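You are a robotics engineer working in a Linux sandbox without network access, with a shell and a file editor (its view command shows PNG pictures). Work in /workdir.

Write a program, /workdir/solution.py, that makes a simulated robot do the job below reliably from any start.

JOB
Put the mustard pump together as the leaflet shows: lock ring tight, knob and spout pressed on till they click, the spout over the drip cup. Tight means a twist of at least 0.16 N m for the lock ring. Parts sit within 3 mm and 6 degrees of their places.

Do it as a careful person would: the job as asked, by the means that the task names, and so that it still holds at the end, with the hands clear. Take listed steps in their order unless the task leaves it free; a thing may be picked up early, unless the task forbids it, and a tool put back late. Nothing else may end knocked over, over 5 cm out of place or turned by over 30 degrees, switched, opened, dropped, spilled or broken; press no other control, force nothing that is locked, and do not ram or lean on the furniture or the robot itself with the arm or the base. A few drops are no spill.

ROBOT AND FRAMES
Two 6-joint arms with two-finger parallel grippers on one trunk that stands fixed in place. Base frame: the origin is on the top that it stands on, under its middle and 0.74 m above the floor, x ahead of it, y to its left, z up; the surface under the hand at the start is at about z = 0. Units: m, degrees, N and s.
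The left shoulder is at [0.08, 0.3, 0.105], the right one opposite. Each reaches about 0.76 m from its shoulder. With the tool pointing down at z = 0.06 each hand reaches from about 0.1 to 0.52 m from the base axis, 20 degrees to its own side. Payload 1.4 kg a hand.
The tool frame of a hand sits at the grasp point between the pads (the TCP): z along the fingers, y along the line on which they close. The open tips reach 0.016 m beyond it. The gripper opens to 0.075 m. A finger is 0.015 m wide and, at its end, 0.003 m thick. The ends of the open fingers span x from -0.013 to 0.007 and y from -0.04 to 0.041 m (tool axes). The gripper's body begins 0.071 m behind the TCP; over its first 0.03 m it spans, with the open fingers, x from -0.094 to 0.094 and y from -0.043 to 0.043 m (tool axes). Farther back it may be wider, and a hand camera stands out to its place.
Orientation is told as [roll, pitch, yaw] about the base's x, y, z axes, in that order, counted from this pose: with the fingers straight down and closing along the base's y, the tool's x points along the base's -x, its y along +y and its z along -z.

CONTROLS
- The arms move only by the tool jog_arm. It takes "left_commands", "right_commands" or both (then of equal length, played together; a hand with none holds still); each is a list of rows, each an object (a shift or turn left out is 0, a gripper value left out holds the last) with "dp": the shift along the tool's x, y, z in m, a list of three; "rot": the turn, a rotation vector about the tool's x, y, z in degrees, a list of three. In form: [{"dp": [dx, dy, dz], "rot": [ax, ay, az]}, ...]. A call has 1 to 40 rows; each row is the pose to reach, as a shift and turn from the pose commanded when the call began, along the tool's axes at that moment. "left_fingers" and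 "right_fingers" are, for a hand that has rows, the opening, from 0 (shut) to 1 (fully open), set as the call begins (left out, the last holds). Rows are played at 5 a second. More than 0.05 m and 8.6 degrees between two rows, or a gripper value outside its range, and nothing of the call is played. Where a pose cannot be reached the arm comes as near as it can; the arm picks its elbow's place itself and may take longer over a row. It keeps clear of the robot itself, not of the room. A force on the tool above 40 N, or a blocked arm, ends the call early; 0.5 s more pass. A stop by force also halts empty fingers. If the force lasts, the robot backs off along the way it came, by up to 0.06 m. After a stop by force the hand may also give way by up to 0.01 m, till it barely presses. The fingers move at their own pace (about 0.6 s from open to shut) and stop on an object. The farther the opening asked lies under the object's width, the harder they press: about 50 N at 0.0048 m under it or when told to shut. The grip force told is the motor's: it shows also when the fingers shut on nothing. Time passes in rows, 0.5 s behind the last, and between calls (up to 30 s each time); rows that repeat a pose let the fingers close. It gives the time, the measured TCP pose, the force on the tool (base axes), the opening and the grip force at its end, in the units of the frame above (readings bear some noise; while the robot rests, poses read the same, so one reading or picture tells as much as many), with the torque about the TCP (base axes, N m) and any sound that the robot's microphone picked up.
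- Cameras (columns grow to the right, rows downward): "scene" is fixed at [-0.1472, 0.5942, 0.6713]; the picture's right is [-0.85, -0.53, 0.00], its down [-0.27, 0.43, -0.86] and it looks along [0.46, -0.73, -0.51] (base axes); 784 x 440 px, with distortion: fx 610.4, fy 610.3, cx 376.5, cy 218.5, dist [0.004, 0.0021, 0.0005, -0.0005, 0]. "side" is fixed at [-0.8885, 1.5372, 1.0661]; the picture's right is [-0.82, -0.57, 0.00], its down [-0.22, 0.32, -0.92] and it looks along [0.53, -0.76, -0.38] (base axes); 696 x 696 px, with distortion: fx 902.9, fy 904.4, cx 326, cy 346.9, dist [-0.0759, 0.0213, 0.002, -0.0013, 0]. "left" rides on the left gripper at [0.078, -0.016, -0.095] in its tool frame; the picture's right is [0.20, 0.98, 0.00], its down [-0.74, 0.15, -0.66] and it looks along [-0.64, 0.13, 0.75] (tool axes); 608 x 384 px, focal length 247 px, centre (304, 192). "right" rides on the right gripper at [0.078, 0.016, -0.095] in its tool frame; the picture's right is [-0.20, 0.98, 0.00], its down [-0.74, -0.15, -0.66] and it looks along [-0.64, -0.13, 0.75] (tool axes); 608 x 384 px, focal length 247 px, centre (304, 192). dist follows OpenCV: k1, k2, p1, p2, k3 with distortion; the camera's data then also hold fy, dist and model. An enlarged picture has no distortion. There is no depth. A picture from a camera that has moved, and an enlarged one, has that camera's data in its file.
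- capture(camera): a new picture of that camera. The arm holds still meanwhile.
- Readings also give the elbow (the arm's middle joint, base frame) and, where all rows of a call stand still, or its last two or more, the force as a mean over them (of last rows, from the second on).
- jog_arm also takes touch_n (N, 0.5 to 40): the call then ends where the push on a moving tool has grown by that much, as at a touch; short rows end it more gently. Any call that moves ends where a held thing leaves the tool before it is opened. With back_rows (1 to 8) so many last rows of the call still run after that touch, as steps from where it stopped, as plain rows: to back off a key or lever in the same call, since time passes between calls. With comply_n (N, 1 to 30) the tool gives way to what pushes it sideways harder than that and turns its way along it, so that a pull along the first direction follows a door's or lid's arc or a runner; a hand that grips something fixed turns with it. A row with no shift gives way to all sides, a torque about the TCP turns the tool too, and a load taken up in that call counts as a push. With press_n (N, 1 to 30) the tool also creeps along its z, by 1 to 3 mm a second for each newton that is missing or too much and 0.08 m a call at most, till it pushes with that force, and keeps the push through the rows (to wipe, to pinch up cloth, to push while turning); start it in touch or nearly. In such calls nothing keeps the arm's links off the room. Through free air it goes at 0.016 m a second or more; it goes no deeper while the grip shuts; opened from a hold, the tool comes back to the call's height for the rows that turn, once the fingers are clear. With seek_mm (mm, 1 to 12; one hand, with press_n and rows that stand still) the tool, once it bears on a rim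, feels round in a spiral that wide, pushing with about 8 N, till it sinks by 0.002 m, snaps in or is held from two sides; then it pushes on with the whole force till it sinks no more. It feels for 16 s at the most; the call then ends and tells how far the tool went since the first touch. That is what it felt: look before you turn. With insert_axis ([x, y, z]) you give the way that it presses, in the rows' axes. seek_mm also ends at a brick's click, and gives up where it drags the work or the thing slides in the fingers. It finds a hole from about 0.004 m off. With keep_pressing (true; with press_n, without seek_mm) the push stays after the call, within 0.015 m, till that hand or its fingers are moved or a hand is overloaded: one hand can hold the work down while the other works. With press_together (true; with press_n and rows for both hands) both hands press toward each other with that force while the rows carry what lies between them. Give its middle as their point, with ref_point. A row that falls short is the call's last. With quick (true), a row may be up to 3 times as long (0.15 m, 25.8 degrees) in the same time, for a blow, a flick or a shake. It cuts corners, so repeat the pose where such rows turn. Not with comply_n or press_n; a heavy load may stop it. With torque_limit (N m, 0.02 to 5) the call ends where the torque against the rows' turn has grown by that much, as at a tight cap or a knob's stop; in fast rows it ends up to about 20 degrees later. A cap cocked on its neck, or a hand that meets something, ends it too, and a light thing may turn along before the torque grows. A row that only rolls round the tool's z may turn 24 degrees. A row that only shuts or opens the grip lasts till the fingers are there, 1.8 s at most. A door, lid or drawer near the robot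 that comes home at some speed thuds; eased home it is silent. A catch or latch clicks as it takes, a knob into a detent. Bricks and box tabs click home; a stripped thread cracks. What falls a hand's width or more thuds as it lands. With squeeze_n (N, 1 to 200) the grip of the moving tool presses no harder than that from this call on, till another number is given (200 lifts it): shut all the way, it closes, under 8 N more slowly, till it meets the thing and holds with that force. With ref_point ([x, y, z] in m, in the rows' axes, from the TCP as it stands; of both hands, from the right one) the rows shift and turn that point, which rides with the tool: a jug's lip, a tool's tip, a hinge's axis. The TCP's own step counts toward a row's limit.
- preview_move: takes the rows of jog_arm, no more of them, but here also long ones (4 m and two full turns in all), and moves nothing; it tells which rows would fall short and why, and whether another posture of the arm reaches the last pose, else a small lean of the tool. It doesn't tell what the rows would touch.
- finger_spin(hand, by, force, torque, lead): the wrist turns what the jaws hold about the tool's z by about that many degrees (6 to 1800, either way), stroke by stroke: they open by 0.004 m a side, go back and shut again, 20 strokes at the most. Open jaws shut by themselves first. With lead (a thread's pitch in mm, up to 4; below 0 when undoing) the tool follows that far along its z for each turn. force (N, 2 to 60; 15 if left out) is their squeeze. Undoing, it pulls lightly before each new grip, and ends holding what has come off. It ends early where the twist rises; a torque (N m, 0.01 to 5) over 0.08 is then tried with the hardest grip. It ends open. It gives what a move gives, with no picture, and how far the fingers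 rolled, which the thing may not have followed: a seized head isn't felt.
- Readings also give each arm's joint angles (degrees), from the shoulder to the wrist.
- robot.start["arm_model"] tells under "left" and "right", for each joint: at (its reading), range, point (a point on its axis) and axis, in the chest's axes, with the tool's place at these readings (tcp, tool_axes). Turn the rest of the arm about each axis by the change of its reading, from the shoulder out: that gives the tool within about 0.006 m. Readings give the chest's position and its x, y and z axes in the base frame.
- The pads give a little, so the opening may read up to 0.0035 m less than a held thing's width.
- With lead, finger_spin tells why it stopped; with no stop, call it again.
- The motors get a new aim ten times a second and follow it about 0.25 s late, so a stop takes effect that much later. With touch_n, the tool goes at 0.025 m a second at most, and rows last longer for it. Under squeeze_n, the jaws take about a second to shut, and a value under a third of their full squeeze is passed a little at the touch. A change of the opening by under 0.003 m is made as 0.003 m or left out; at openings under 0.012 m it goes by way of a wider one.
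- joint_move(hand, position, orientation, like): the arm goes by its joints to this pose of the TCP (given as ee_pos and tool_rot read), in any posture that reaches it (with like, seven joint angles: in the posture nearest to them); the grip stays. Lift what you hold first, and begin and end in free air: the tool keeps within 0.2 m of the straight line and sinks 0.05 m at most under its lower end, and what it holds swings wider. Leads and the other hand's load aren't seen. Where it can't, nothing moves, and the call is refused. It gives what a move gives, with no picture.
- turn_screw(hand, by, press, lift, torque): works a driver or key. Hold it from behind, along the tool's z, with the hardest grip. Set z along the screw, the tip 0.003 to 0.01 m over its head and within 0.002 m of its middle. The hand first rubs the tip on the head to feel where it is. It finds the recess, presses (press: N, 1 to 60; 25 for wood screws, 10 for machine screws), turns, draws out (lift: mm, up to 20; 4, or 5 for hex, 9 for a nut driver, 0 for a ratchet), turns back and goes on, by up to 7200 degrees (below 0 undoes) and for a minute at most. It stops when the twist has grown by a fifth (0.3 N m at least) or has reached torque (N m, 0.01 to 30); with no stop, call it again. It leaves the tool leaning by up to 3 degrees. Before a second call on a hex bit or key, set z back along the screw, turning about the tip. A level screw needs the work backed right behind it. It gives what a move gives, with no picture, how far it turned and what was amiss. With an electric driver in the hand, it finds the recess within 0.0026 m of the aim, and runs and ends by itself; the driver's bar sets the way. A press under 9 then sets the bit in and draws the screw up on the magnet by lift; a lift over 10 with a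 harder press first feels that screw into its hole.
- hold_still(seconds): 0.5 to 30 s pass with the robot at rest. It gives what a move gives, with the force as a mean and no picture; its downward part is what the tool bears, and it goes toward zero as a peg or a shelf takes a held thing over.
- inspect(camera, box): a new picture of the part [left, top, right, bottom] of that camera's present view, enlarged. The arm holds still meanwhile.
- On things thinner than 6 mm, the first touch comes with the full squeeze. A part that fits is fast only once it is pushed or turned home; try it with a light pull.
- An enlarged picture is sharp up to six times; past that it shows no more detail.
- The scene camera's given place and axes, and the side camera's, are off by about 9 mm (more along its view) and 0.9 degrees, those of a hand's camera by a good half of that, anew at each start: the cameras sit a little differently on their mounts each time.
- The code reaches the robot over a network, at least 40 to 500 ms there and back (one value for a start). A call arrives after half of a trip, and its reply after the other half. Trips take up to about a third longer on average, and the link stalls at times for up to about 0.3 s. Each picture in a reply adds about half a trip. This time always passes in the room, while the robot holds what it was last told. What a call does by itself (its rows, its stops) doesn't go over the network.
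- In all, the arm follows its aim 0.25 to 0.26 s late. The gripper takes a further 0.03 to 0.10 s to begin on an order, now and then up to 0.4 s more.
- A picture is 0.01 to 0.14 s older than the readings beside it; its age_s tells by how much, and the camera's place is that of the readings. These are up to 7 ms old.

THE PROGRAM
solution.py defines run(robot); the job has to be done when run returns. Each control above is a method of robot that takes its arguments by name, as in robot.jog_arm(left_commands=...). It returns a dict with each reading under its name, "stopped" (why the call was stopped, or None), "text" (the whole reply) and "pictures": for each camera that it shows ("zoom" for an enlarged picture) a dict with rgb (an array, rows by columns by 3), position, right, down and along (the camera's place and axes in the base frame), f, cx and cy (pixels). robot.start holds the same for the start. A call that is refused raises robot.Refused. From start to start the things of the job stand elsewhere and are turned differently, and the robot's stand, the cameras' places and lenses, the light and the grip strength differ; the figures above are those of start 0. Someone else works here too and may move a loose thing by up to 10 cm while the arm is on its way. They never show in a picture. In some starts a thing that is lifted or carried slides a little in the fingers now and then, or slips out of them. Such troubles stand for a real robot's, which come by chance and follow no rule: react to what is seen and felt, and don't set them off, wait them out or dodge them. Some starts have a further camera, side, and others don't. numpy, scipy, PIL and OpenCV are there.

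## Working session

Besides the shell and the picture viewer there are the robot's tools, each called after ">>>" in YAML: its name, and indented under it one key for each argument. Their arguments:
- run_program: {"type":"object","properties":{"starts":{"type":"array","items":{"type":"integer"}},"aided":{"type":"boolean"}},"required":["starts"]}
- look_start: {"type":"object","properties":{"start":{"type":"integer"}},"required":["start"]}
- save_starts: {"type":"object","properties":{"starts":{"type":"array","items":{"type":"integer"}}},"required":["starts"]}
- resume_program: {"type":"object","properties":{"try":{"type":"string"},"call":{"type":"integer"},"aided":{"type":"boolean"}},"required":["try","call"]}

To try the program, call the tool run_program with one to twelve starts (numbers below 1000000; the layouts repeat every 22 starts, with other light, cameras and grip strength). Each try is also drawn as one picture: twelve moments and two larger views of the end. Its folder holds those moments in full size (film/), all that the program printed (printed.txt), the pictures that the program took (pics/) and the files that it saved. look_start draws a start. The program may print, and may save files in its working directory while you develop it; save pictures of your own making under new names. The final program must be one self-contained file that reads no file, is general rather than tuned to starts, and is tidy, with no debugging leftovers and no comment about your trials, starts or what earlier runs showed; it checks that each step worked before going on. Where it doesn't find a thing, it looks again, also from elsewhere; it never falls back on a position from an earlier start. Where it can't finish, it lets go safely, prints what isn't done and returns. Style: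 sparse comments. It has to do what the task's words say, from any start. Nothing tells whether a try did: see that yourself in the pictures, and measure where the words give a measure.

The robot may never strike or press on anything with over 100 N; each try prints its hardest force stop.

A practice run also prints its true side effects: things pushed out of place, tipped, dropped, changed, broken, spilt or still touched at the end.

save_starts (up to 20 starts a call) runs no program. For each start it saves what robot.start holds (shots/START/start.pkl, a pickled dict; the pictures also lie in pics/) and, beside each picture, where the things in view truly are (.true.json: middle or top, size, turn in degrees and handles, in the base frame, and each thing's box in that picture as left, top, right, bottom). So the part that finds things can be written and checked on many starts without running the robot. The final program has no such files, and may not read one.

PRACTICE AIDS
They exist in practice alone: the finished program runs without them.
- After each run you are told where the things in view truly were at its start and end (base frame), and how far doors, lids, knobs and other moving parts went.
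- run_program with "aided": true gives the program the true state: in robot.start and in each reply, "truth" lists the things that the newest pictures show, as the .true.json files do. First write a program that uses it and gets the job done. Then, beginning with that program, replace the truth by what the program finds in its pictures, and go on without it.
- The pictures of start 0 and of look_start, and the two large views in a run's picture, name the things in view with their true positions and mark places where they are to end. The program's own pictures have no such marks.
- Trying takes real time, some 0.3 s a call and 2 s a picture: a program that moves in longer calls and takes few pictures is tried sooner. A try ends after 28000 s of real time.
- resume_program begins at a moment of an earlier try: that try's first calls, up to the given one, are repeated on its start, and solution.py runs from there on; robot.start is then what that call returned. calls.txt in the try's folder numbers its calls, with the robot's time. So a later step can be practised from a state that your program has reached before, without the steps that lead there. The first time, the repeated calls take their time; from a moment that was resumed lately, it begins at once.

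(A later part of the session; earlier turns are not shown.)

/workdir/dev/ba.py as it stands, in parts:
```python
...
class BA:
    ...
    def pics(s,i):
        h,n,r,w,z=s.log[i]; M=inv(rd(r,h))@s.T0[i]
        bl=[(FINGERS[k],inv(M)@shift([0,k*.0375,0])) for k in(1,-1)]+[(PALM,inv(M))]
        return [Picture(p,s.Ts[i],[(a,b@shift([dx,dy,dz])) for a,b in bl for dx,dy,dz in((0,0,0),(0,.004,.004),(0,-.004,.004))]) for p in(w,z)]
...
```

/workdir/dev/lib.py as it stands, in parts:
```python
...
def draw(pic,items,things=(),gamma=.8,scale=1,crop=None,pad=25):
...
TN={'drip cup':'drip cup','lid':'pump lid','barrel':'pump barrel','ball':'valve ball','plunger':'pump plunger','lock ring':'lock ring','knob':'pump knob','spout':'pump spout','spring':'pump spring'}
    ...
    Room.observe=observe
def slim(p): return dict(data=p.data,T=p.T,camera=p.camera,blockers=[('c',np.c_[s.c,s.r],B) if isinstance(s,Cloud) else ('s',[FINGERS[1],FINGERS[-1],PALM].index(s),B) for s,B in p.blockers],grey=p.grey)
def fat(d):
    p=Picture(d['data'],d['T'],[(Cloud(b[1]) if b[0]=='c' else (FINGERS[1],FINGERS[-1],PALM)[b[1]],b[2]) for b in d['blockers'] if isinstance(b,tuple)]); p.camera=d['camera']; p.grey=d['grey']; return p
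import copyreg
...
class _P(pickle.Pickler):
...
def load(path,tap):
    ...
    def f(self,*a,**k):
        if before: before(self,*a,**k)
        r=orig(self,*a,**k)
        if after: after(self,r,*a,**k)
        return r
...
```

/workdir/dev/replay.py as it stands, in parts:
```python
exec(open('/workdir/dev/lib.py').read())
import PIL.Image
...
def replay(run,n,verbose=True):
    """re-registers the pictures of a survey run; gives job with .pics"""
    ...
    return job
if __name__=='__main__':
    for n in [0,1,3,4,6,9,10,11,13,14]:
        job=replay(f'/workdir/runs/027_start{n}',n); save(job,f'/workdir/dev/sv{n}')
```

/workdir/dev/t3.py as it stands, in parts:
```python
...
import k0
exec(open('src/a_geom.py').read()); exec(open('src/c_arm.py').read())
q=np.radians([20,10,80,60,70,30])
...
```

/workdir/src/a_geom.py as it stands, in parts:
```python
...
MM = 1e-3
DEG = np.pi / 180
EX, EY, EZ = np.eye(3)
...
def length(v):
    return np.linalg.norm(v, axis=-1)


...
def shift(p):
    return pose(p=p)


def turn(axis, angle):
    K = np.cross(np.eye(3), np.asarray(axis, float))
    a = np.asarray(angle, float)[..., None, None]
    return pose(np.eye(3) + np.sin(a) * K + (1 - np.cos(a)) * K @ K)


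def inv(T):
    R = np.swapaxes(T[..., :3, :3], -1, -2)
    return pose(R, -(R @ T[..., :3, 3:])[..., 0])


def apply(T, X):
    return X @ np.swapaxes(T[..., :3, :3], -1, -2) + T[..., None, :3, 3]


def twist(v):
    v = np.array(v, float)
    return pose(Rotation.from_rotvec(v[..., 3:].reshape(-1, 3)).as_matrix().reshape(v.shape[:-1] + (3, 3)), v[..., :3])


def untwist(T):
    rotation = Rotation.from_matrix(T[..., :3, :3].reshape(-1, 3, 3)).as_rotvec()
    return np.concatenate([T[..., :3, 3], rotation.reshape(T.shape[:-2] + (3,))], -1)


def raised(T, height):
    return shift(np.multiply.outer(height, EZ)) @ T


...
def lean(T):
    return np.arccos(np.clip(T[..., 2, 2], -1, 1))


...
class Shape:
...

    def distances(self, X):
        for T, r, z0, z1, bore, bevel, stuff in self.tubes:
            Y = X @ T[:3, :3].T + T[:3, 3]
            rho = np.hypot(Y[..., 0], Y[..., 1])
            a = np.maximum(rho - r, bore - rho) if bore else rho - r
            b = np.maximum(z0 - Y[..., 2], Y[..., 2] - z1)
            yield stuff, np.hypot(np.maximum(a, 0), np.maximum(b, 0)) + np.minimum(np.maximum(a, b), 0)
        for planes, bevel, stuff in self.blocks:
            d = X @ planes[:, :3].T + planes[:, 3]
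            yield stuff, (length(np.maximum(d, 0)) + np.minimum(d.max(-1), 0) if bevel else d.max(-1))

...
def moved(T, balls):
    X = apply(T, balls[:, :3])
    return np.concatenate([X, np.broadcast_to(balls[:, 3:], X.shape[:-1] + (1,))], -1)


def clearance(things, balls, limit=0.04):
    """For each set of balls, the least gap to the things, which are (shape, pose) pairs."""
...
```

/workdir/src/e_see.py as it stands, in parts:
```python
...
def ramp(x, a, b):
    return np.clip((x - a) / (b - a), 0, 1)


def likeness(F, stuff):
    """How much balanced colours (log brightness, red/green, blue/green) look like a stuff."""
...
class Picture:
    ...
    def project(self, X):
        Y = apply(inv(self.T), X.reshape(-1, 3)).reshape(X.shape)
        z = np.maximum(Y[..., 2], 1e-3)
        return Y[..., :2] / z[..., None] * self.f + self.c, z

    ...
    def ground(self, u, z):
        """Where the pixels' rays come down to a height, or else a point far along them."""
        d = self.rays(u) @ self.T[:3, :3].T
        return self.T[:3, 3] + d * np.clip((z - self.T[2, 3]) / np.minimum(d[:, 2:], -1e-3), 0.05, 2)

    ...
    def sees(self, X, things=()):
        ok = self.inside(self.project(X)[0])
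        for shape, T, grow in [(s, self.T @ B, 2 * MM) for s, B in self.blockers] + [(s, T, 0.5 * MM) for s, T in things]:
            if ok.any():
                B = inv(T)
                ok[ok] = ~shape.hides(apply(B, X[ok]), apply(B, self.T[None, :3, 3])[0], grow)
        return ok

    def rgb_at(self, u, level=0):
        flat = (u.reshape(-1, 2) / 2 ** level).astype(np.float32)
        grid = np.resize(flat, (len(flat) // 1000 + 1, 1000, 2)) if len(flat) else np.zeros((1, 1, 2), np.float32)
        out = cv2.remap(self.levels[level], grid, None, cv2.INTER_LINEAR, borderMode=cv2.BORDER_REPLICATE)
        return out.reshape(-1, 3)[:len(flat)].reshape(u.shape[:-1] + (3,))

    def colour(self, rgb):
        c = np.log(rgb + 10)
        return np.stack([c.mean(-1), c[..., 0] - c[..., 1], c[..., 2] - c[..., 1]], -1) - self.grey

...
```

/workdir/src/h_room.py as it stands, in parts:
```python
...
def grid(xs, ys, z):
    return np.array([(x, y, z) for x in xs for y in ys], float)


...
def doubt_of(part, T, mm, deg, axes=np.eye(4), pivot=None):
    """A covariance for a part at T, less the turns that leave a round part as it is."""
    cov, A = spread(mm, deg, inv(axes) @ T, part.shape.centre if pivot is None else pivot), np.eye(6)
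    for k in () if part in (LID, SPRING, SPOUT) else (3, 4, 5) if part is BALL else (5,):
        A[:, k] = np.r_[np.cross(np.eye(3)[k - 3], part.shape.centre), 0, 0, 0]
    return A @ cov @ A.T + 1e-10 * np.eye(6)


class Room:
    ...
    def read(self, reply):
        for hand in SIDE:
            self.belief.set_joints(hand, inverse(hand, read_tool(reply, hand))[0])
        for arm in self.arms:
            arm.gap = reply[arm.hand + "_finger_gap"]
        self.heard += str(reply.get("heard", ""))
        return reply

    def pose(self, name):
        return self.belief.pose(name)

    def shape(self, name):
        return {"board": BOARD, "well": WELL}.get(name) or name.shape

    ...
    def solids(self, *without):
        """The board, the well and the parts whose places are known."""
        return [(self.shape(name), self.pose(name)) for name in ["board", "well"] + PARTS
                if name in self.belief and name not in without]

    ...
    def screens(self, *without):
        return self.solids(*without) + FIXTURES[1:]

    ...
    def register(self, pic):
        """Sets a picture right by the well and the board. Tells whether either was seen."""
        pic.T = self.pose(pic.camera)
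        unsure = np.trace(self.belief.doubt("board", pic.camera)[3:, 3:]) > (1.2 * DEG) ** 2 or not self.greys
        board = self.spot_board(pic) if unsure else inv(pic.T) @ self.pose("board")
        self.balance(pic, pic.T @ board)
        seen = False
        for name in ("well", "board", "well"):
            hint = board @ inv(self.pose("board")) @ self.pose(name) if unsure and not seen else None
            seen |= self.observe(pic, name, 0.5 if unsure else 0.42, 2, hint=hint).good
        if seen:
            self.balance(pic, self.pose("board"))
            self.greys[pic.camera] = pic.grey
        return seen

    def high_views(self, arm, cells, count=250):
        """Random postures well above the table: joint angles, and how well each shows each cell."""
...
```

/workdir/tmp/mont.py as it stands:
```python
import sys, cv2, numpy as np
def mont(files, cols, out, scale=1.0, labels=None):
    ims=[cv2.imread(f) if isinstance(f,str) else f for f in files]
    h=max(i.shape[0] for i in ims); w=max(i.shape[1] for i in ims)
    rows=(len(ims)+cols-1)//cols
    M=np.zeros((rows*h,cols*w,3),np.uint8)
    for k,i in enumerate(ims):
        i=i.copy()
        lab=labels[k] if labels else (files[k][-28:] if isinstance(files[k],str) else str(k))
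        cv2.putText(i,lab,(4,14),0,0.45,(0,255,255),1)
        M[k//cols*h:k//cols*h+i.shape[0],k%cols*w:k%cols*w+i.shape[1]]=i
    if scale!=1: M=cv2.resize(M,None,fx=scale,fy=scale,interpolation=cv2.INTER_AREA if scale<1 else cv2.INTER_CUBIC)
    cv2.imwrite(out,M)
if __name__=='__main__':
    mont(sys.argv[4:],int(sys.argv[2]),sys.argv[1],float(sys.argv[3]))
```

View /workdir/tmp/m.jpg

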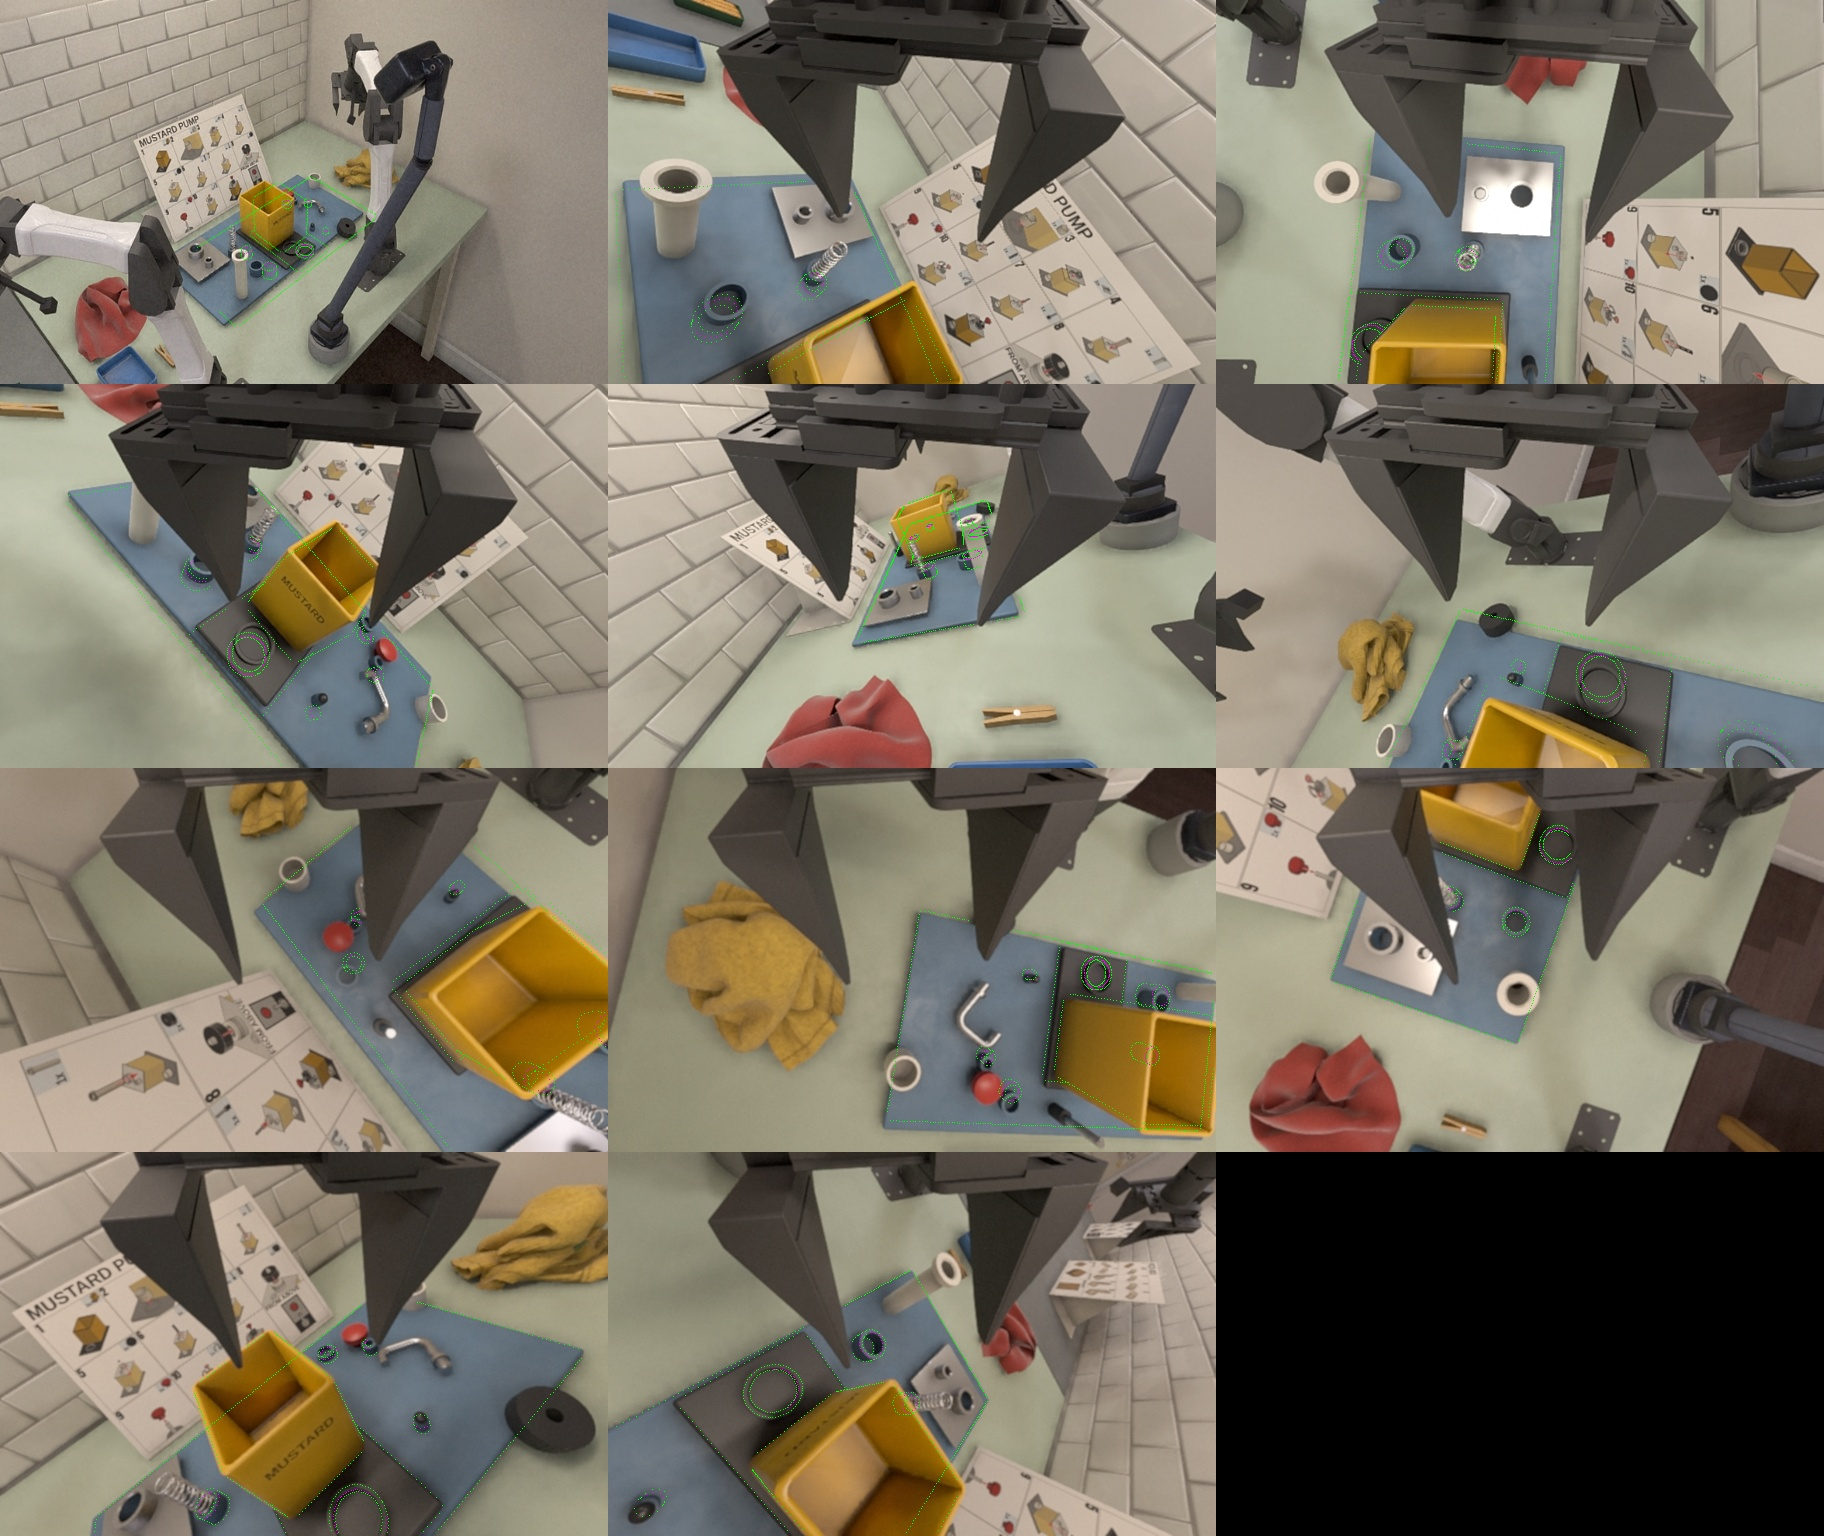

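```bash
cd /workdir; python - <<'E'
import re
p='src/h_room.py'; s=open(p).read()
s=s.replace("""            self.greys[pic.camera] = pic.grey
        return seen
""","""            self.greys[pic.camera] = pic.grey
        pic.on_board = inv(self.pose("board")) @ pic.T
        return seen
""")
open(p,'w').write(s)
p='dev/lib.py'; s=open(p).read()
s=s.replace("def slim(p): return dict(data=p.data,","def slim(p): return dict(on_board=getattr(p,'on_board',None),data=p.data,")
s=s.replace("p.camera=d['camera']; p.grey=d['grey']; return p","p.camera=d['camera']; p.grey=d['grey']; p.on_board=d.get('on_board'); return p")
open(p,'w').write(s)
p='dev/replay.py'; s=open(p).read()
s=s.replace("""    for n in [0,1,3,4,6,9,10,11,13,14]:
        job=replay(f'/workdir/runs/027_start{n}',n)""","""    for n in ALL:
        job=replay(f'/workdir/runs/{"027" if n in [0,1,3,4,6,9,10,11,13,14] else "028"}_start{n}',n)""").replace("if __name__","ALL=[0,1,3,4,5,6,7,8,9,10,11,13,14,15,16,18,19,20,21]\nif __name__")
open(p,'w').write(s)
E
ls shots; time python dev/replay.py 2>&1 | sed 's/0\././g' | cut -c1-230; python - <<'E'
import json
print(json.dumps(json.load(open('/workdir/shots/6/pics/000_scene.true.json')) if __import__('os').path.exists('/workdir/shots/6/pics/000_scene.true.json') else __import__('os').listdir('/workdir/shots/6'))[:1500])
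E
```

```text
0
1
10
11
13
14
15
16
17
18
19
20
21
3
4
5
6
7
8
9
0 s!.25/.25/.25 l.75/.68/.84 l.57/.68/.58 l.66/.69/.68 l.78/.74/.72 l.57/.67/.57 r.55/.43/.61 r.85/.45/.85 r.68/.42/.69 r.63/.67/.64 r.63/.54/.65 [3.99 5.34]
1 s.71/.51/.71 l.38/.78/.78 l.66/.69/.68 l.70/.71/.71 l.70/.70/.70 l.71/.71/.71 r.69/.78/.72 r.96/.78/.96 r.66/.74/.67 r.70/.44/.72 r.75/.75/.75 [ .61 -1.91]
3 s.61/.66/.70 l.71/.72/.68 l.63/.53/.63 l.61/.55/.61 l.63/.60/.64 l.76/.81/.75 r.00/.79/.00 r.72/.67/.74 r.91/.69/.88 r.62/.61/.60 r.68/.64/.68 [ 4.13 -2.17]
4 s.73/.64/.63 l.00/.83/.93 l.64/.91/.60 l.70/.69/.76 l.66/.69/.67 l.63/.71/.62 r.68/.70/.68 r.69/.76/.69 r.74/.80/.68 r.61/.83/.61 r.58/.41/.61 [ 8.5  -.58]
5 s.77/.61/.66 l.62/.59/.55 l.31/.57/.62 l.67/.68/.73 l.78/.69/.78 l.58/.64/.60 r.51/.77/.60 r.50/.75/.68 r.61/.62/.61 r.70/.53/.73 r.62/.43/.62 [-4.61 -8.88]
6 s.66/.57/.60 l.00/.56/.00 l.00/.56/.00 l.00/.59/.00 l.00/.62/.00 l.65/.61/.50 r.70/.72/.75 r.66/.63/.69 r.68/.44/.69 r.68/.67/.68 r.69/.65/.69 [3.97 7.9 ]
7 s.59/.63/.59 l.60/.51/.57 l.70/.59/.68 l.60/.41/.60 l.88/.55/.90 l.48/.50/.52 r.65/.77/.72 r.67/.81/.69 r.76/.71/.76 r1.00/.69/.99 r.71/.73/.71 [-.77  .18]
8 s.57/.61/.62 l.70/.51/.68 l.79/.71/.82 l.66/.65/.65 l.56/.63/.57 l.76/.50/.76 r.62/.71/.62 r.72/.80/.71 r.67/.66/.67 r.70/.86/.71 r.73/.62/.74 [5.74 .65]
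9 s.68/.76/.69 l.00/.70/.48 l.66/.52/.56 l.43/.48/.44 l.60/.66/.62 l.59/.66/.49 r.48/.51/.38 r.55/.71/.59 r.54/.57/.55 r.53/.65/.53 r.56/.73/.57 [ 5.43 -9.18]
10 s.97/.67/.97 l.00/.83/.56 l.66/.76/.69 l.68/.72/.65 l.70/.80/.64 l.81/.74/.83 r.67/.78/.68 r.56/.85/.61 r.68/.54/.68 r.67/.54/.68 r.67/.52/.69 [-12.9   -8.91]
11 s.93/.60/.64 l.70/.55/.62 l.63/.70/.65 l.66/.64/.63 l.77/.58/.77 l.54/.53/.54 r.57/.53/.48 r.79/.60/.85 r.62/.49/.64 r.64/.82/.64 r.73/.64/.76 [4.21 .  ]
13 s.74/.63/.63 l.00/.73/.53 l.63/.66/.65 l.70/.37/.71 l.60/.58/.61 l.62/.62/.57 r.73/.78/.72 r.68/.62/.70 r.61/.77/.61 r.88/.61/.84 r.00/.69/.00 [-.5 -.5]
14 s.74/.57/.72 l.82/.76/.83 l.63/.69/.68 l.73/.74/.74 l.00/.76/.00 l.60/.61/.63 r.66/.67/.70 r.42/.60/.53 r.64/.62/.63 r.55/.64/.56 r.57/.57/.61 [1.4  6.35]
15 s.69/.76/.76 l.62/.70/.64 l.76/.85/.77 l.61/.61/.62 l.53/.63/.55 l.61/.70/.62 r.59/.60/.59 r.67/.67/.67 r.74/.64/.75 r.64/.68/.63 r.85/.67/.95 [2.03 3.8 ]
16 s.96/.56/.72 l.88/.75/.80 l.65/.84/.66 l.61/.52/.61 l.31/.49/.29 l.60/.76/.61 r.48/.57/.31 r.59/.47/.64 r.71/.79/.72 r.53/.52/.54 r.56/.66/.56 [-13.78  -4.35]
18 s.68/.63/.63 l.62/.65/.60 l.67/.65/.67 l.68/.81/.70 l.75/.72/.74 l.49/.59/.50 r.64/.70/.58 r.65/.71/.66 r.66/.63/.66 r.67/.57/.64 r.61/.69/.61 [2.69 .36]
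19 s.89/.68/.52 l.77/.74/.77 l.56/.73/.56 l.69/.73/.61 l.75/.69/.75 l.69/.73/.69 r.65/.72/.65 r.70/.67/.70 r.70/.74/.71 r.61/.67/.59 r.64/.73/.64 [ 5.31 -4.04]
20 s.59/.71/.63 l.63/.62/.64 l.75/.65/.78 l.72/.57/.70 l.65/.58/.63 l.64/.50/.63 r.64/.72/.68 r.63/.65/.64 r.66/.67/.67 r.68/.73/.68 r.64/.55/.65 [-8.89 -2.68]
21 s.91/.65/.63 l.58/.60/.54 l.84/.73/.83 l.71/.54/.72 l.62/.67/.61 l.63/.54/.64 r.57/.72/.63 r.64/.70/.65 r.67/.77/.67 r.73/.74/.73 r.59/.56/.59 [-2.72  .44]
{"time_s": 0.0, "things": [{"name": "drip cup", "centre": [0.461, -0.355, 0.028], "size": [0.042, 0.042, 0.032], "yaw": -54.0, "tilt": 0, "foot_top_z": [0.012, 0.044], "box": [330, 172, 349, 197]}, {"name": "pump lid", "centre": [0.483, 0.078, 0.029], "size": [0.114, 0.134, 0.034], "yaw": 177.0, "tilt": 0, "foot_top_z": [0.012, 0.046], "box": [116, 275, 221, 359]}, {"name": "pump barrel", "centre": [0.192, -0.028, 0.064], "size": [0.042, 0.042, 0.128], "yaw": -69.0, "tilt": 0, "foot_top_z": [0.0, 0.128], "box": [320, 310, 349, 375]}, {"name": "valve ball", "centre": [0.29, -0.27, 0.03], "size": [0.014, 0.014, 0.014], "yaw": 90.0, "tilt": 0, "foot_top_z": [0.023, 0.037], "box": [376, 239, 383, 247]}, {"name": "pump spring", "centre": [0.39, -0.03, 0.057], "size": [0.022, 0.021, 0.09], "yaw": -90.0, "tilt": 0, "foot_top_z": [0.012, 0.102], "box": [239, 267, 258, 301]}, {"name": "pump plunger", "centre": [0.561, -0.026, 0.034], "size": [0.023, 0.022, 0.08], "yaw": -49.0, "tilt": 46, "foot_top_z": [-0.005, 0.074], "box": [169, 235, 202, 274]}, {"name": "lock ring", "centre": [0.268, -0.441, 0.024], "size": [0.056, 0.056, 0.023], "yaw": -177.0, "tilt": 0, "foot_top_z": [0.012, 0.035], "box": [424, 188, 452, 215]}, {"name": "pump knob", "centre": [0.523, -0.278, 0.028], "size": [0.042, 0.042, 0.031], "yaw":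 2.0, "tilt": 0, "foot_top_z": [0.012, 0.043], "box": [282, 182, 302, 193]}, {"name": "pump spout", "centre": [0.491, -0.442, 0.019], "size": [0.022, 0.082, 0.078], "yaw": -56.0,
real	0m49.342s
user	0m45.640s
sys	0m2.212s
```

```bash
cd /workdir; cat > tmp/a.py <<'E'
exec(open('/workdir/dev/replay.py').read().split('if __name__')[0])
# colour statistics of table and parts from truth
rows={}
for n in ALL:
    tap=type('T',(),{})(); job=load(f'dev/sv{n}.pkl',tap); room=job.room; B=room.pose('board'); off=B[:3,3]-np.r_[tap.truth['blue drying board']['centre'][:2],0]
    for p in job.pics:
        p.T=B@p.on_board
        X=apply(B,np.vstack([grid((-.2,-.18,.165),np.linspace(-.35,.35,30),0),grid(np.linspace(-.15,.15,15),(-.33,.33),0)]))
        X=X[p.sees(X,room.screens())]
        if len(X)<10: continue
        tab=np.median(p.colour(p.rgb_at(p.project(X)[0],1)),0); rows.setdefault('table',[]).append(tab)
        for nm,dz in (('pump barrel',0),('drip cup',-.004),('lock ring',0),('pump knob',.005),('pump plunger',-.028),('pump lid',-.005),('valve ball',.002)):
            t=tap.truth[nm]
            if t['tilt']>5: continue
            X=np.array([t['centre']])+off+[0,0,dz]
            if nm=='pump lid': X=X+apply(turn(EZ,(t['yaw']+90)*DEG),np.array([[0,.04,0],[0,-.04,0],[.05,.04,0],[-.05,-.04,0]]))
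            X=X[p.sees(X,room.screens())]
            if len(X): rows.setdefault(nm,[]).extend(p.colour(p.rgb_at(p.project(X)[0],0)))
        X=apply(B,grid(np.linspace(-.14,.14,15),np.linspace(-.29,.29,30),.012)); X=X[p.sees(X,room.screens('board'))]
        rows.setdefault('board',[]).extend(p.colour(p.rgb_at(p.project(X)[0],0)))
for k,v in rows.items():
    v=np.array(v); print(k,len(v),*[np.percentile(v[:,i],[3,10,25,50,75,90,97]) for i in range(3)])
E
python tmp/a.py
```

```text
table 208 [-0.22 -0.19 -0.16 -0.13 -0.1  -0.08 -0.05] [-0.15 -0.14 -0.13 -0.12 -0.11 -0.11 -0.1 ] [-0.07 -0.06 -0.06 -0.05 -0.04 -0.03 -0.02]
drip cup 105 [-0.77 -0.56 -0.44 -0.37 -0.28  0.05  0.14] [-0.08 -0.07 -0.06 -0.03 -0.02 -0.01 -0.  ] [-0.05 -0.02 -0.01  0.01  0.03  0.05  0.06]
lock ring 44 [-2.66 -2.41 -1.41 -1.14 -1.08 -1.   -0.95] [-0.2  -0.14 -0.08 -0.06 -0.03 -0.02 -0.01] [0.03 0.03 0.05 0.06 0.08 0.15 0.2 ]
pump knob 90 [-0.83 -0.68 -0.62 -0.5  -0.39 -0.33 -0.26] [0.41 0.52 0.6  0.71 0.81 0.88 0.93] [-0.05 -0.03 -0.01  0.    0.02  0.03  0.04]
pump plunger 93 [-1.97 -1.84 -1.67 -1.42 -1.15 -0.89 -0.36] [-0.27 -0.22 -0.14 -0.11 -0.08 -0.05  0.04] [-0.21  0.    0.08  0.11  0.16  0.21  0.22]
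pump lid 417 [-0.48 -0.39 -0.29 -0.09  0.19  0.32  0.42] [-0.14 -0.11 -0.07 -0.06 -0.04 -0.03 -0.01] [0.01 0.02 0.03 0.05 0.08 0.11 0.16]
valve ball 89 [-1.37 -1.22 -1.06 -0.86 -0.73 -0.6  -0.46] [-0.19 -0.13 -0.09 -0.07 -0.06 -0.05 -0.03] [0.05 0.06 0.07 0.08 0.11 0.14 0.19]
board 41074 [-1.16 -0.78 -0.56 -0.45 -0.39 -0.3   0.11] [-0.3  -0.28 -0.27 -0.25 -0.21 -0.06 -0.01] [-0.01  0.06  0.2   0.22  0.23  0.24  0.25]
pump barrel 93 [-0.95 -0.48 -0.4  -0.32 -0.24 -0.16 -0.08] [-0.09 -0.08 -0.08 -0.06 -0.03 -0.02 -0.  ] [-0.07 -0.05 -0.04 -0.01  0.    0.02  0.03]
```

```bash
cd /workdir; cat > src/i_find.py <<'E'


# ---------------------------------------------------------------- finding the parts

CELL = 3 * MM
REGION = np.array([[-0.33, -0.49, 0], [0.23, 0.43, 0.15]])
LOOKS = ["white", "black", "steel", "red", "yellow"]


def looks(pic, screens):
    """For each pixel, how much it looks like each stuff and, last, whether it shows the worktop at all."""
    w, h = pic.size
    u = np.stack(np.meshgrid(np.arange(1.5, w, 4), np.arange(1.5, h, 4)), -1)
    shown = pic.sees(pic.ground(u.reshape(-1, 2), 0.013), screens).reshape(u.shape[:2]).astype(np.float32)
    shown = cv2.resize(cv2.erode(shown, np.ones((2, 2))), None, fx=4, fy=4)[:h, :w]
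    F = pic.colour(cv2.GaussianBlur(pic.levels[0], (0, 0), 0.8))
    L, a, b = np.moveaxis(F, -1, 0)
    red, yellow = likeness(F, "red"), likeness(F, "yellow")
    table = ramp(-a - b, 0.09, 0.145) * ramp(L, -1.0, -0.7)
    grey = (1 - table) * ramp(b - a, 0.38, 0.26) * ramp(a - b, 0.3, 0.15)
    maps = [grey * ramp(L, -0.9, -0.6), grey * ramp(L, -0.55, -0.85), grey, red, yellow, 1 + 0 * L]
    return (np.stack(maps, -1) * shown[..., None]).astype(np.float32)
E
cat > tmp/a.py <<'E'
exec(open('/workdir/dev/lib.py').read())
ims=[]
for n in sys.argv[1:]:
  tap=type('T',(),{})(); job=load(f'dev/sv{n}.pkl',tap); room=job.room
  for p in [job.pics[k] for k in (0,2,7,8)]:
    p.T=room.pose('board')@p.on_board
    m=looks(p,room.screens('board'))
    im=draw(p,[(BOARD,room.pose('board')),(WELL,room.pose('well'))])
    v=m[...,5:]*np.array([60,90,60])+m[...,:1]*np.array([195,165,195])+m[...,1:2]*np.array([195,-90,-60])+m[...,3:4]*np.array([-60,-90,195])+m[...,4:5]*np.array([-60,130,160])
    ims.append(np.vstack([cv2.resize(im,(486,307)),cv2.resize(v.clip(0,255).astype(np.uint8),(486,307))]))
cv2.imwrite('tmp/m.jpg',np.vstack([np.hstack(ims[i:i+4]) for i in range(0,len(ims),4)]))
E
python tmp/a.py 10 6
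```

```text
(no output)
```

View /workdir/tmp/m.jpg

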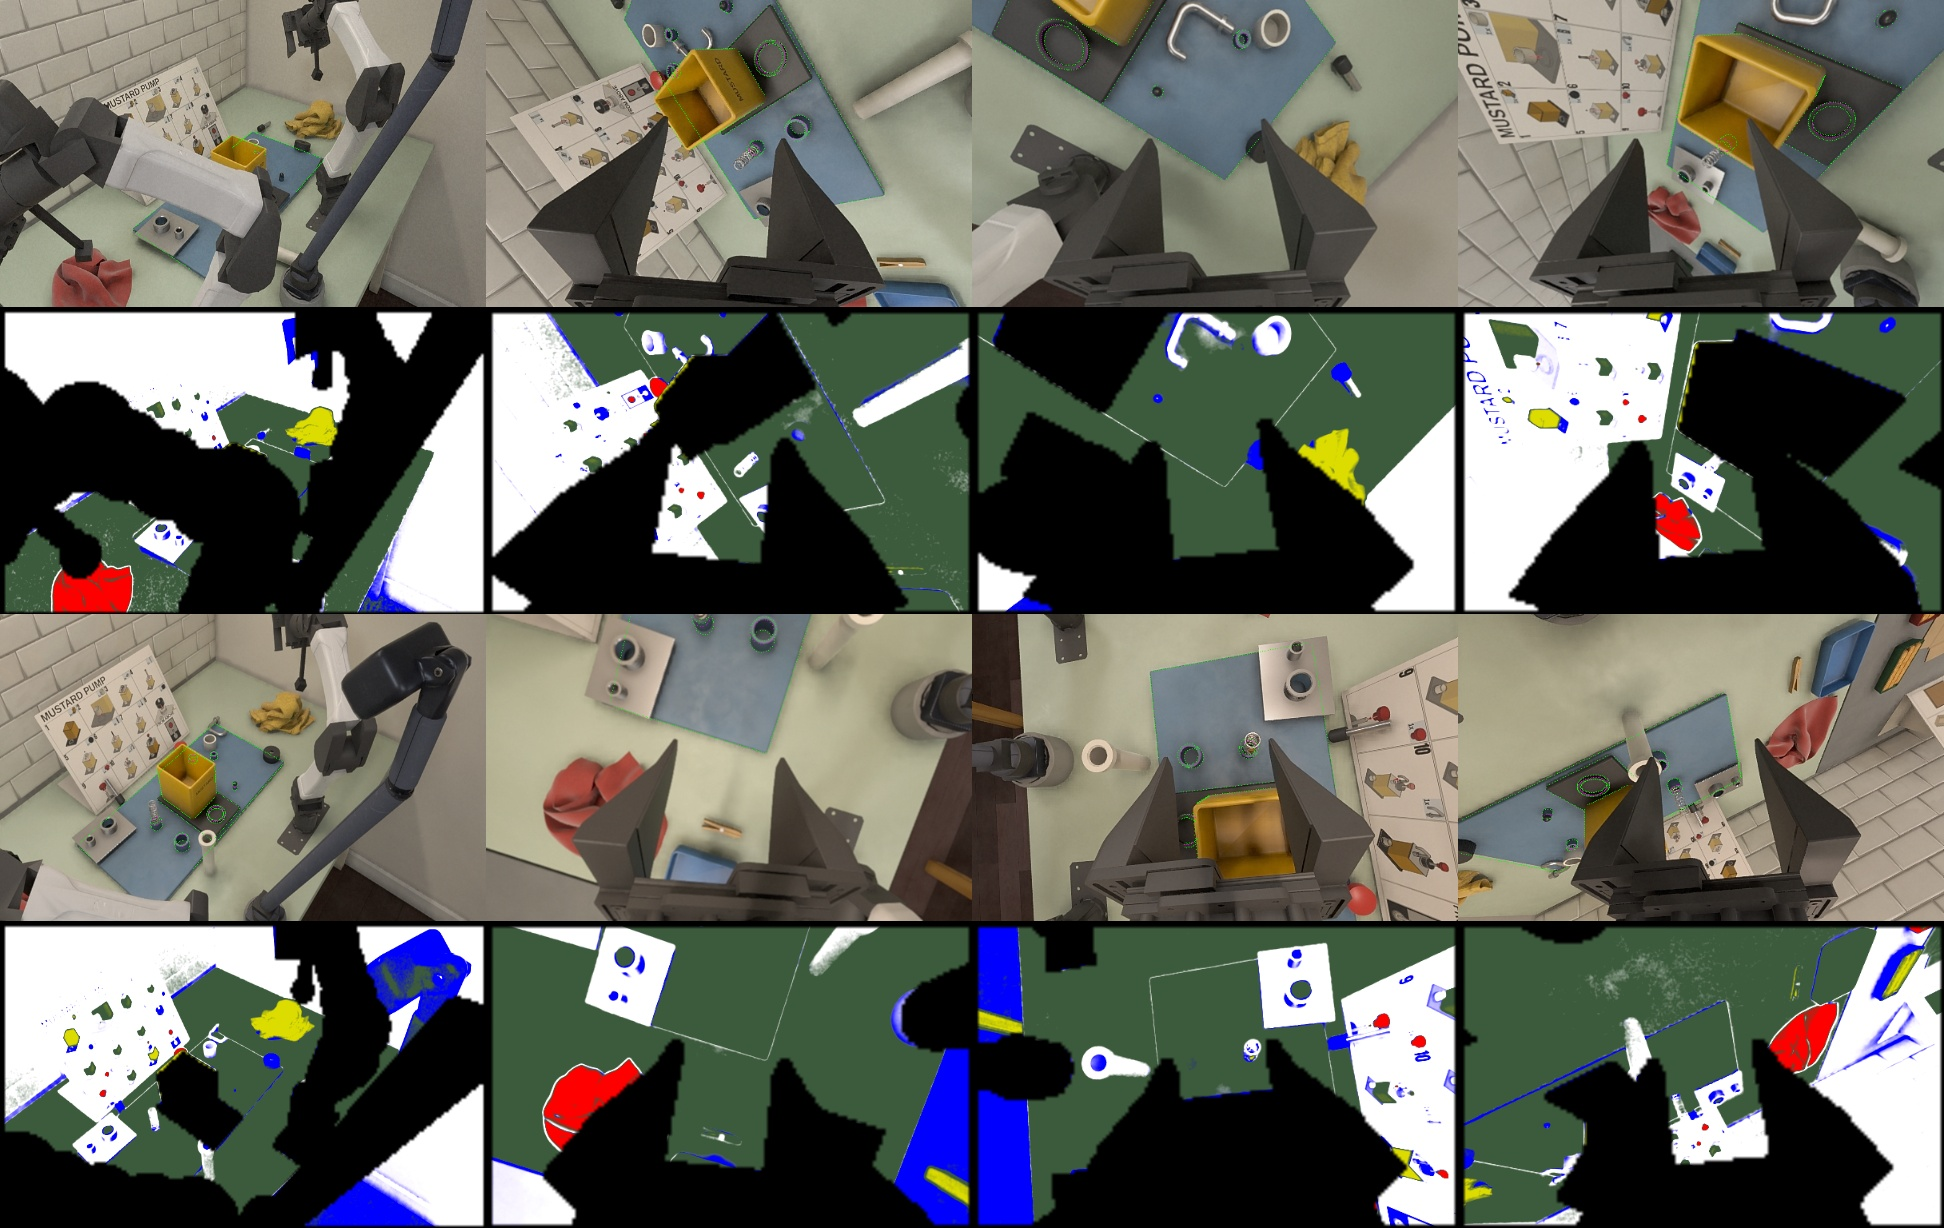

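```bash
cd /workdir; python - <<'E'
p='src/a_geom.py'; s=open(p).read()
s=s.replace("    def distances(self, X):","    def distances(self, X, hollow=True):").replace("bore - rho) if bore else rho - r","bore - rho) if bore and hollow else rho - r")
open(p,'w').write(s)
E
cat > src/i_find.py <<'E'


# ---------------------------------------------------------------- finding the parts

CELL = 3 * MM
REGION = np.array([[-0.33, -0.49, 0], [0.23, 0.43, 0.15]])
LOOKS = ["white", "black", "steel", "red", "yellow"]
LYING = {CUP: (90, 180), LID: (160,), BARREL: (87, 180), BALL: (), SPRING: (90,), PLUNGER: (45, 94),
         RING: (18, 90, 180), KNOB: (65, 180), SPOUT: (-92, 92)}
HOLDERS = {BALL: BALL_STAND + 23 * EZ, SPRING: SPRING_HOLDER + 12 * EZ}


def looks(pic, screens, behind):
    """For each pixel, how much it looks like each stuff and, last, whether it counts."""
    w, h = pic.size
    u = np.stack(np.meshgrid(np.arange(1.5, w, 4), np.arange(1.5, h, 4)), -1)
    X = pic.ground(u.reshape(-1, 2), 0.013)
    shown, pale = (cv2.resize(m.reshape(u.shape[:2]).astype(np.float32), None, fx=4, fy=4)[:h, :w]
                   for m in (pic.sees(X, screens), X[:, 0] > behind))
    F = pic.colour(cv2.GaussianBlur(pic.levels[0], (0, 0), 0.8))
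    L, a, b = np.moveaxis(F, -1, 0)
    table = ramp(-a - b, 0.09, 0.145) * ramp(L, -1.0, -0.7)
    grey, dark = (1 - table) * ramp(b - a, 0.38, 0.26) * ramp(a - b, 0.3, 0.15), ramp(L, -0.55, -0.85)
    paper = pale * (1 - dark)
    maps = [grey * ramp(L, -0.9, -0.6) * (1 - paper), grey * dark, grey * (1 - 0.6 * paper), likeness(F, "red"),
            likeness(F, "yellow"), 1 + 0 * L]
    weight = cv2.erode(shown, np.ones((3, 3))) * (1 - 0.6 * paper * grey)
    return (np.stack(maps, -1) * weight[..., None]).astype(np.float32)


class Volume:
    """For each small cube of a region, the share of the pictures that show each stuff there."""

    def __init__(self, pics, lo, hi, screens, behind):
        self.lo, self.size = lo, ((hi - lo) / CELL).astype(int)
        nx, ny, nz = self.size
        sums = np.zeros((nz, ny, nx, len(LOOKS) + 1), np.float32)
        for pic in pics:
            maps = looks(pic, screens, behind)
            P = np.array([[pic.f, 0, pic.c[0]], [0, pic.f, pic.c[1]], [0, 0, 1]]) @ (inv(pic.T) @ pose(CELL * np.eye(3), lo))[:3]
            depth = (P[2, 0] * np.arange(nx) + P[2, 1] * np.arange(ny)[:, None]).astype(np.float32)
            for k in range(nz):
                H = np.c_[P[:, :2], P[:, 2] * k + P[:, 3]]
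                layer = cv2.warpPerspective(maps, H, (nx, ny), flags=cv2.INTER_LINEAR | cv2.WARP_INVERSE_MAP)
                sums[k] += layer * (depth > 0.06 - H[2, 2])[..., None]
        self.views = sums[..., -1].T
        self.share = np.ascontiguousarray((sums[..., :-1] / (sums[..., -1:] + 0.25)).T)

    def at(self, X, stuff):
        i = np.rint((X - self.lo) / CELL).astype(np.int32)
        inside = ((i >= 0) & (i < self.size)).all(-1)
        return self.share[stuff, i[..., 0] * inside, i[..., 1] * inside, i[..., 2] * inside] * inside

    def match(self, part, Ts):
        """How well a part at each pose fills its stuff and leaves free air round it."""
        X, stuff, count = template(part)
        X = apply(Ts, X)
        share, above = self.at(X, stuff), X[:, count:, 2] > X[:, :count, 2].min(1, keepdims=True) - 2 * MM
        return share[:, :count].mean(1) * ((ramp(share[:, count:], 0.85, 0.5) * above).sum(1) / above.sum(1)) ** 1.5


@cache
def template(part, count=70):
    """Points just inside a part and then just outside it, with the stuff that is nearest to each."""
    shape = part.shape
    X = np.random.default_rng(0).uniform(shape.lo - 0.01, shape.hi + 0.01, (6000, 3))
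    stuffs, d = zip(*shape.distances(X, False))
    stuff, d = np.array([LOOKS.index(s) for s in stuffs])[np.argmin(d, 0)], np.min(d, 0)
    inner, outer = np.flatnonzero((d < -2 * MM) & (d > -7 * MM))[:count], np.flatnonzero((d > 5 * MM) & (d < 9 * MM))[:count]
    return X[np.r_[inner, outer]], stuff[np.r_[inner, outer]], len(inner)


def rests(part):
    """The ways in which a part may stand or lie, centred over the origin with its lowest point at zero."""
    for tilt in (0,) + LYING[part]:
        yaws = [0] if part.round and tilt % 180 == 0 else np.arange(0, 360, 10)
        for T in turn(EZ, np.multiply(yaws, DEG)) @ turn(EX, tilt * DEG) @ shift(-part.shape.centre):
            balls = moved(T, part.balls)
            yield tilt, raised(T, -(balls[:, 2] - balls[:, 3] * (part is BALL)).min())


class Finder:
    def __init__(self, room):
        self.room = room

    def guesses(self, volume, part, floors, supports):
        """The poses at which a part matches the volume best, each with its rating."""
        X, stuff, count = template(part)
        xy = grid(*(volume.lo[k] + CELL * np.arange(0, volume.size[k], 1 + (part is LID)) for k in (0, 1)), 0)
        near, found = {}, []
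        for tilt, T in rests(part):
            for floor in floors:
                if floor not in near:
                    k = int((floor - volume.lo[2]) / CELL)
                    low = volume.share[np.unique(stuff), :, :, k + 1:k + 6].max((0, 3))
                    near[floor] = xy[maximum_filter(low, 7)[::1 + (part is LID), ::1 + (part is LID)].ravel() > 0.6]
                places, Y = near[floor], apply(raised(T, floor), X)
                for k in range(0, 9, 3):
                    places = places[volume.at(places[:, None] + Y[k:k + 3], stuff[k:k + 3]).mean(1) > 0.4]
                if len(places):
                    Ts = shift(places) @ raised(T, floor)
                    score = volume.match(part, Ts)
                    found += [(score[k], tilt, Ts[k]) for k in np.argsort(-score)[:12]]
        kept = []
        for score, tilt, T in sorted(found, key=lambda f: -f[0] + 0.05 * (f[1] != 0))[:1500]:
            same = [t for t, K in kept if length(((T - K) @ np.r_[part.shape.centre, 1])) < 0.03]
            if len(kept) < 10 and same.count(tilt) < 1:
                kept.append((tilt, T))
        return [self.refine(volume, part, T, supports) for tilt, T in kept]

    def rate(self, volume, part, Ts, supports):
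        """The match, less what speaks against a pose: floating, sinking in, or an odd tilt."""
        gap = clearance(supports, moved(Ts, part.balls * [1, 1, 1, part is BALL]), 0.02)
        return volume.match(part, Ts) - 0.3 * ramp(np.abs(gap), 1.5 * MM, 0.015) - 0.06 * ramp(lean(Ts), 0, 12 * DEG)

    def refine(self, volume, part, T, supports):
        for size in (1, 1, 0.6, 0.3):
            root = np.linalg.cholesky(doubt_of(part, T, 3 * size, 7 * size))
            Ts = T @ twist(np.vstack([np.zeros(6), self.room.rng.normal(size=(150, 6)) @ root.T]))
            best = Ts[np.argsort(-self.rate(volume, part, Ts, supports))[:6]]
            T = best[0] @ twist(untwist(inv(best[0]) @ best).mean(0))
        return self.rate(volume, part, T[None], supports)[0], T
E
cat > tmp/f1.py <<'E'
exec(open('/workdir/dev/replay.py').read().split('if __name__')[0])
for n in [int(a) for a in sys.argv[1:]] or ALL:
    tap=type('T',(),{})(); job=load(f'dev/sv{n}.pkl',tap); room=job.room; B=room.pose('board'); off=B[:3,3]-np.r_[tap.truth['blue drying board']['centre'][:2],0]
    for p in job.pics: p.T=B@p.on_board
    t0=time.time(); vol=Volume(job.pics,*(REGION+B[:3,3]*[1,1,0]),room.screens('board'),B[0,3]+.185); print('start',n,'vol %.1f'%(time.time()-t0))
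    for part in PARTS:
        t0=time.time(); g=job.finder.guesses(vol,part,(0,.012,.023)[:2+(part is BALL)],[(TABLE,np.eye(4))]+room.solids()); t=tap.truth[TN[part.name]]
        g.sort(key=lambda x:-x[0])
        print('  %-9s %.1fs tilt %3d:'%(part.name,time.time()-t0,t['tilt']),' | '.join('%.2f d%.0f l%.0f'%(s,length(apply(T,part.shape.centre[None])[0]-off-t['centre'])*1e3,lean(T)/DEG) for s,T in g[:6]))
E
python tmp/f1.py 6 10 20
```

```text
start 6 vol 1.8
  drip cup  1.6s tilt   0: 0.61 d6 l173 | 0.61 d10 l9 | 0.59 d8 l89 | 0.52 d420 l89 | 0.49 d384 l95 | 0.49 d420 l1
  lid       0.8s tilt   0: 0.51 d57 l1 | 0.51 d56 l157 | 0.48 d65 l1 | 0.48 d57 l2 | 0.47 d49 l1 | 0.47 d112 l1
  barrel    1.3s tilt   0: 0.66 d4 l3 | 0.60 d7 l171 | 0.52 d301 l89 | 0.52 d347 l90 | 0.45 d333 l84 | 0.45 d471 l89
  ball      0.3s tilt   0: 0.76 d4 l0 | 0.70 d372 l0 | 0.66 d434 l0 | 0.65 d300 l0 | 0.61 d312 l0 | 0.60 d299 l0
  spring    2.0s tilt   0: 0.75 d9 l3 | 0.65 d197 l12 | 0.60 d434 l98 | 0.59 d168 l98 | 0.55 d393 l86 | 0.53 d181 l92
  plunger   1.0s tilt  46: 0.75 d24 l100 | 0.72 d40 l52 | 0.72 d34 l98 | 0.70 d23 l2 | 0.69 d13 l37 | 0.67 d49 l78
  lock ring 0.7s tilt   0: 0.74 d10 l172 | 0.73 d7 l5 | 0.73 d9 l15 | 0.58 d19 l88 | 0.48 d24 l106
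  knob      0.6s tilt   0: 0.72 d5 l58 | 0.67 d12 l163 | 0.59 d537 l74 | 0.57 d17 l3 | 0.53 d541 l56 | 0.46 d538 l3
  spout     4.1s tilt  90: 0.76 d9 l90 | 0.61 d481 l7 | 0.60 d504 l1 | 0.60 d422 l2 | 0.57 d9 l100 | 0.56 d384 l2
start 10 vol 1.8
  drip cup  1.8s tilt   0: 0.66 d434 l88 | 0.63 d9 l89 | 0.62 d435 l167 | 0.60 d436 l17 | 0.59 d493 l72 | 0.58 d15 l176
  lid       0.8s tilt   0: 0.51 d341 l9 | 0.50 d314 l6 | 0.49 d48 l1 | 0.48 d41 l3 | 0.47 d302 l164 | 0.46 d50 l164
  barrel    1.4s tilt  87: 0.69 d9 l94 | 0.61 d29 l89 | 0.60 d263 l6 | 0.53 d263 l174 | 0.52 d324 l91 | 0.49 d371 l89
  ball      0.2s tilt  15: 0.84 d3 l0 | 0.66 d294 l0 | 0.63 d311 l0 | 0.60 d400 l0 | 0.60 d313 l0 | 0.58 d317 l0
  spring    2.2s tilt   0: 0.69 d5 l8 | 0.64 d496 l89 | 0.63 d251 l90 | 0.58 d344 l79 | 0.57 d469 l76 | 0.52 d197 l89
  plunger   1.1s tilt  96: 0.80 d9 l97 | 0.79 d52 l51 | 0.63 d55 l91 | 0.62 d49 l13 | 0.60 d50 l84 | 0.58 d235 l46
  lock ring 0.6s tilt  21: 0.75 d10 l171 | 0.72 d10 l1 | 0.70 d16 l19 | 0.54 d18 l109 | 0.46 d299 l82
  knob      0.7s tilt   0: 0.79 d8 l46 | 0.75 d4 l158 | 0.74 d6 l2 | 0.64 d543 l70 | 0.55 d544 l174
  spout     4.2s tilt  95: 0.60 d267 l1 | 0.57 d267 l2 | 0.56 d216 l1 | 0.54 d48 l0 | 0.53 d194 l98 | 0.50 d179 l90
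start 20 vol 1.9
  drip cup  1.6s tilt   0: 0.68 d8 l90 | 0.66 d8 l171 | 0.66 d432 l81 | 0.65 d6 l6 | 0.61 d432 l171 | 0.59 d430 l5
  lid       0.8s tilt   0: 0.54 d56 l2 | 0.48 d46 l160 | 0.48 d48 l3 | 0.47 d57 l2 | 0.44 d54 l5 | 0.43 d48 l2
  barrel    1.4s tilt   0: 0.65 d6 l2 | 0.54 d102 l1 | 0.54 d102 l178 | 0.52 d205 l91 | 0.47 d224 l87 | 0.47 d197 l87
  ball      0.3s tilt   0: 0.77 d229 l0 | 0.72 d377 l0 | 0.71 d4 l0 | 0.65 d205 l0 | 0.65 d447 l0 | 0.63 d244 l0
  spring    1.8s tilt   0: 0.82 d6 l2 | 0.62 d309 l87 | 0.53 d345 l75 | 0.50 d312 l89 | 0.47 d265 l90 | 0.47 d362 l94
  plunger   1.0s tilt   0: 0.58 d152 l44 | 0.57 d180 l32 | 0.55 d174 l5 | 0.54 d162 l28 | 0.54 d142 l105 | 0.52 d193 l100
  lock ring 0.7s tilt   0: 0.76 d8 l10 | 0.70 d8 l169 | 0.68 d9 l6 | 0.56 d26 l75 | 0.50 d340 l27 | 0.41 d18 l84
  knob      0.6s tilt  65: 0.83 d11 l66 | 0.74 d15 l156 | 0.74 d9 l2 | 0.66 d743 l66 | 0.62 d744 l166
  spout     3.7s tilt  95: 0.60 d308 l1 | 0.57 d273 l1 | 0.55 d272 l1 | 0.55 d312 l1 | 0.54 d352 l3 | 0.54 d341 l2
```

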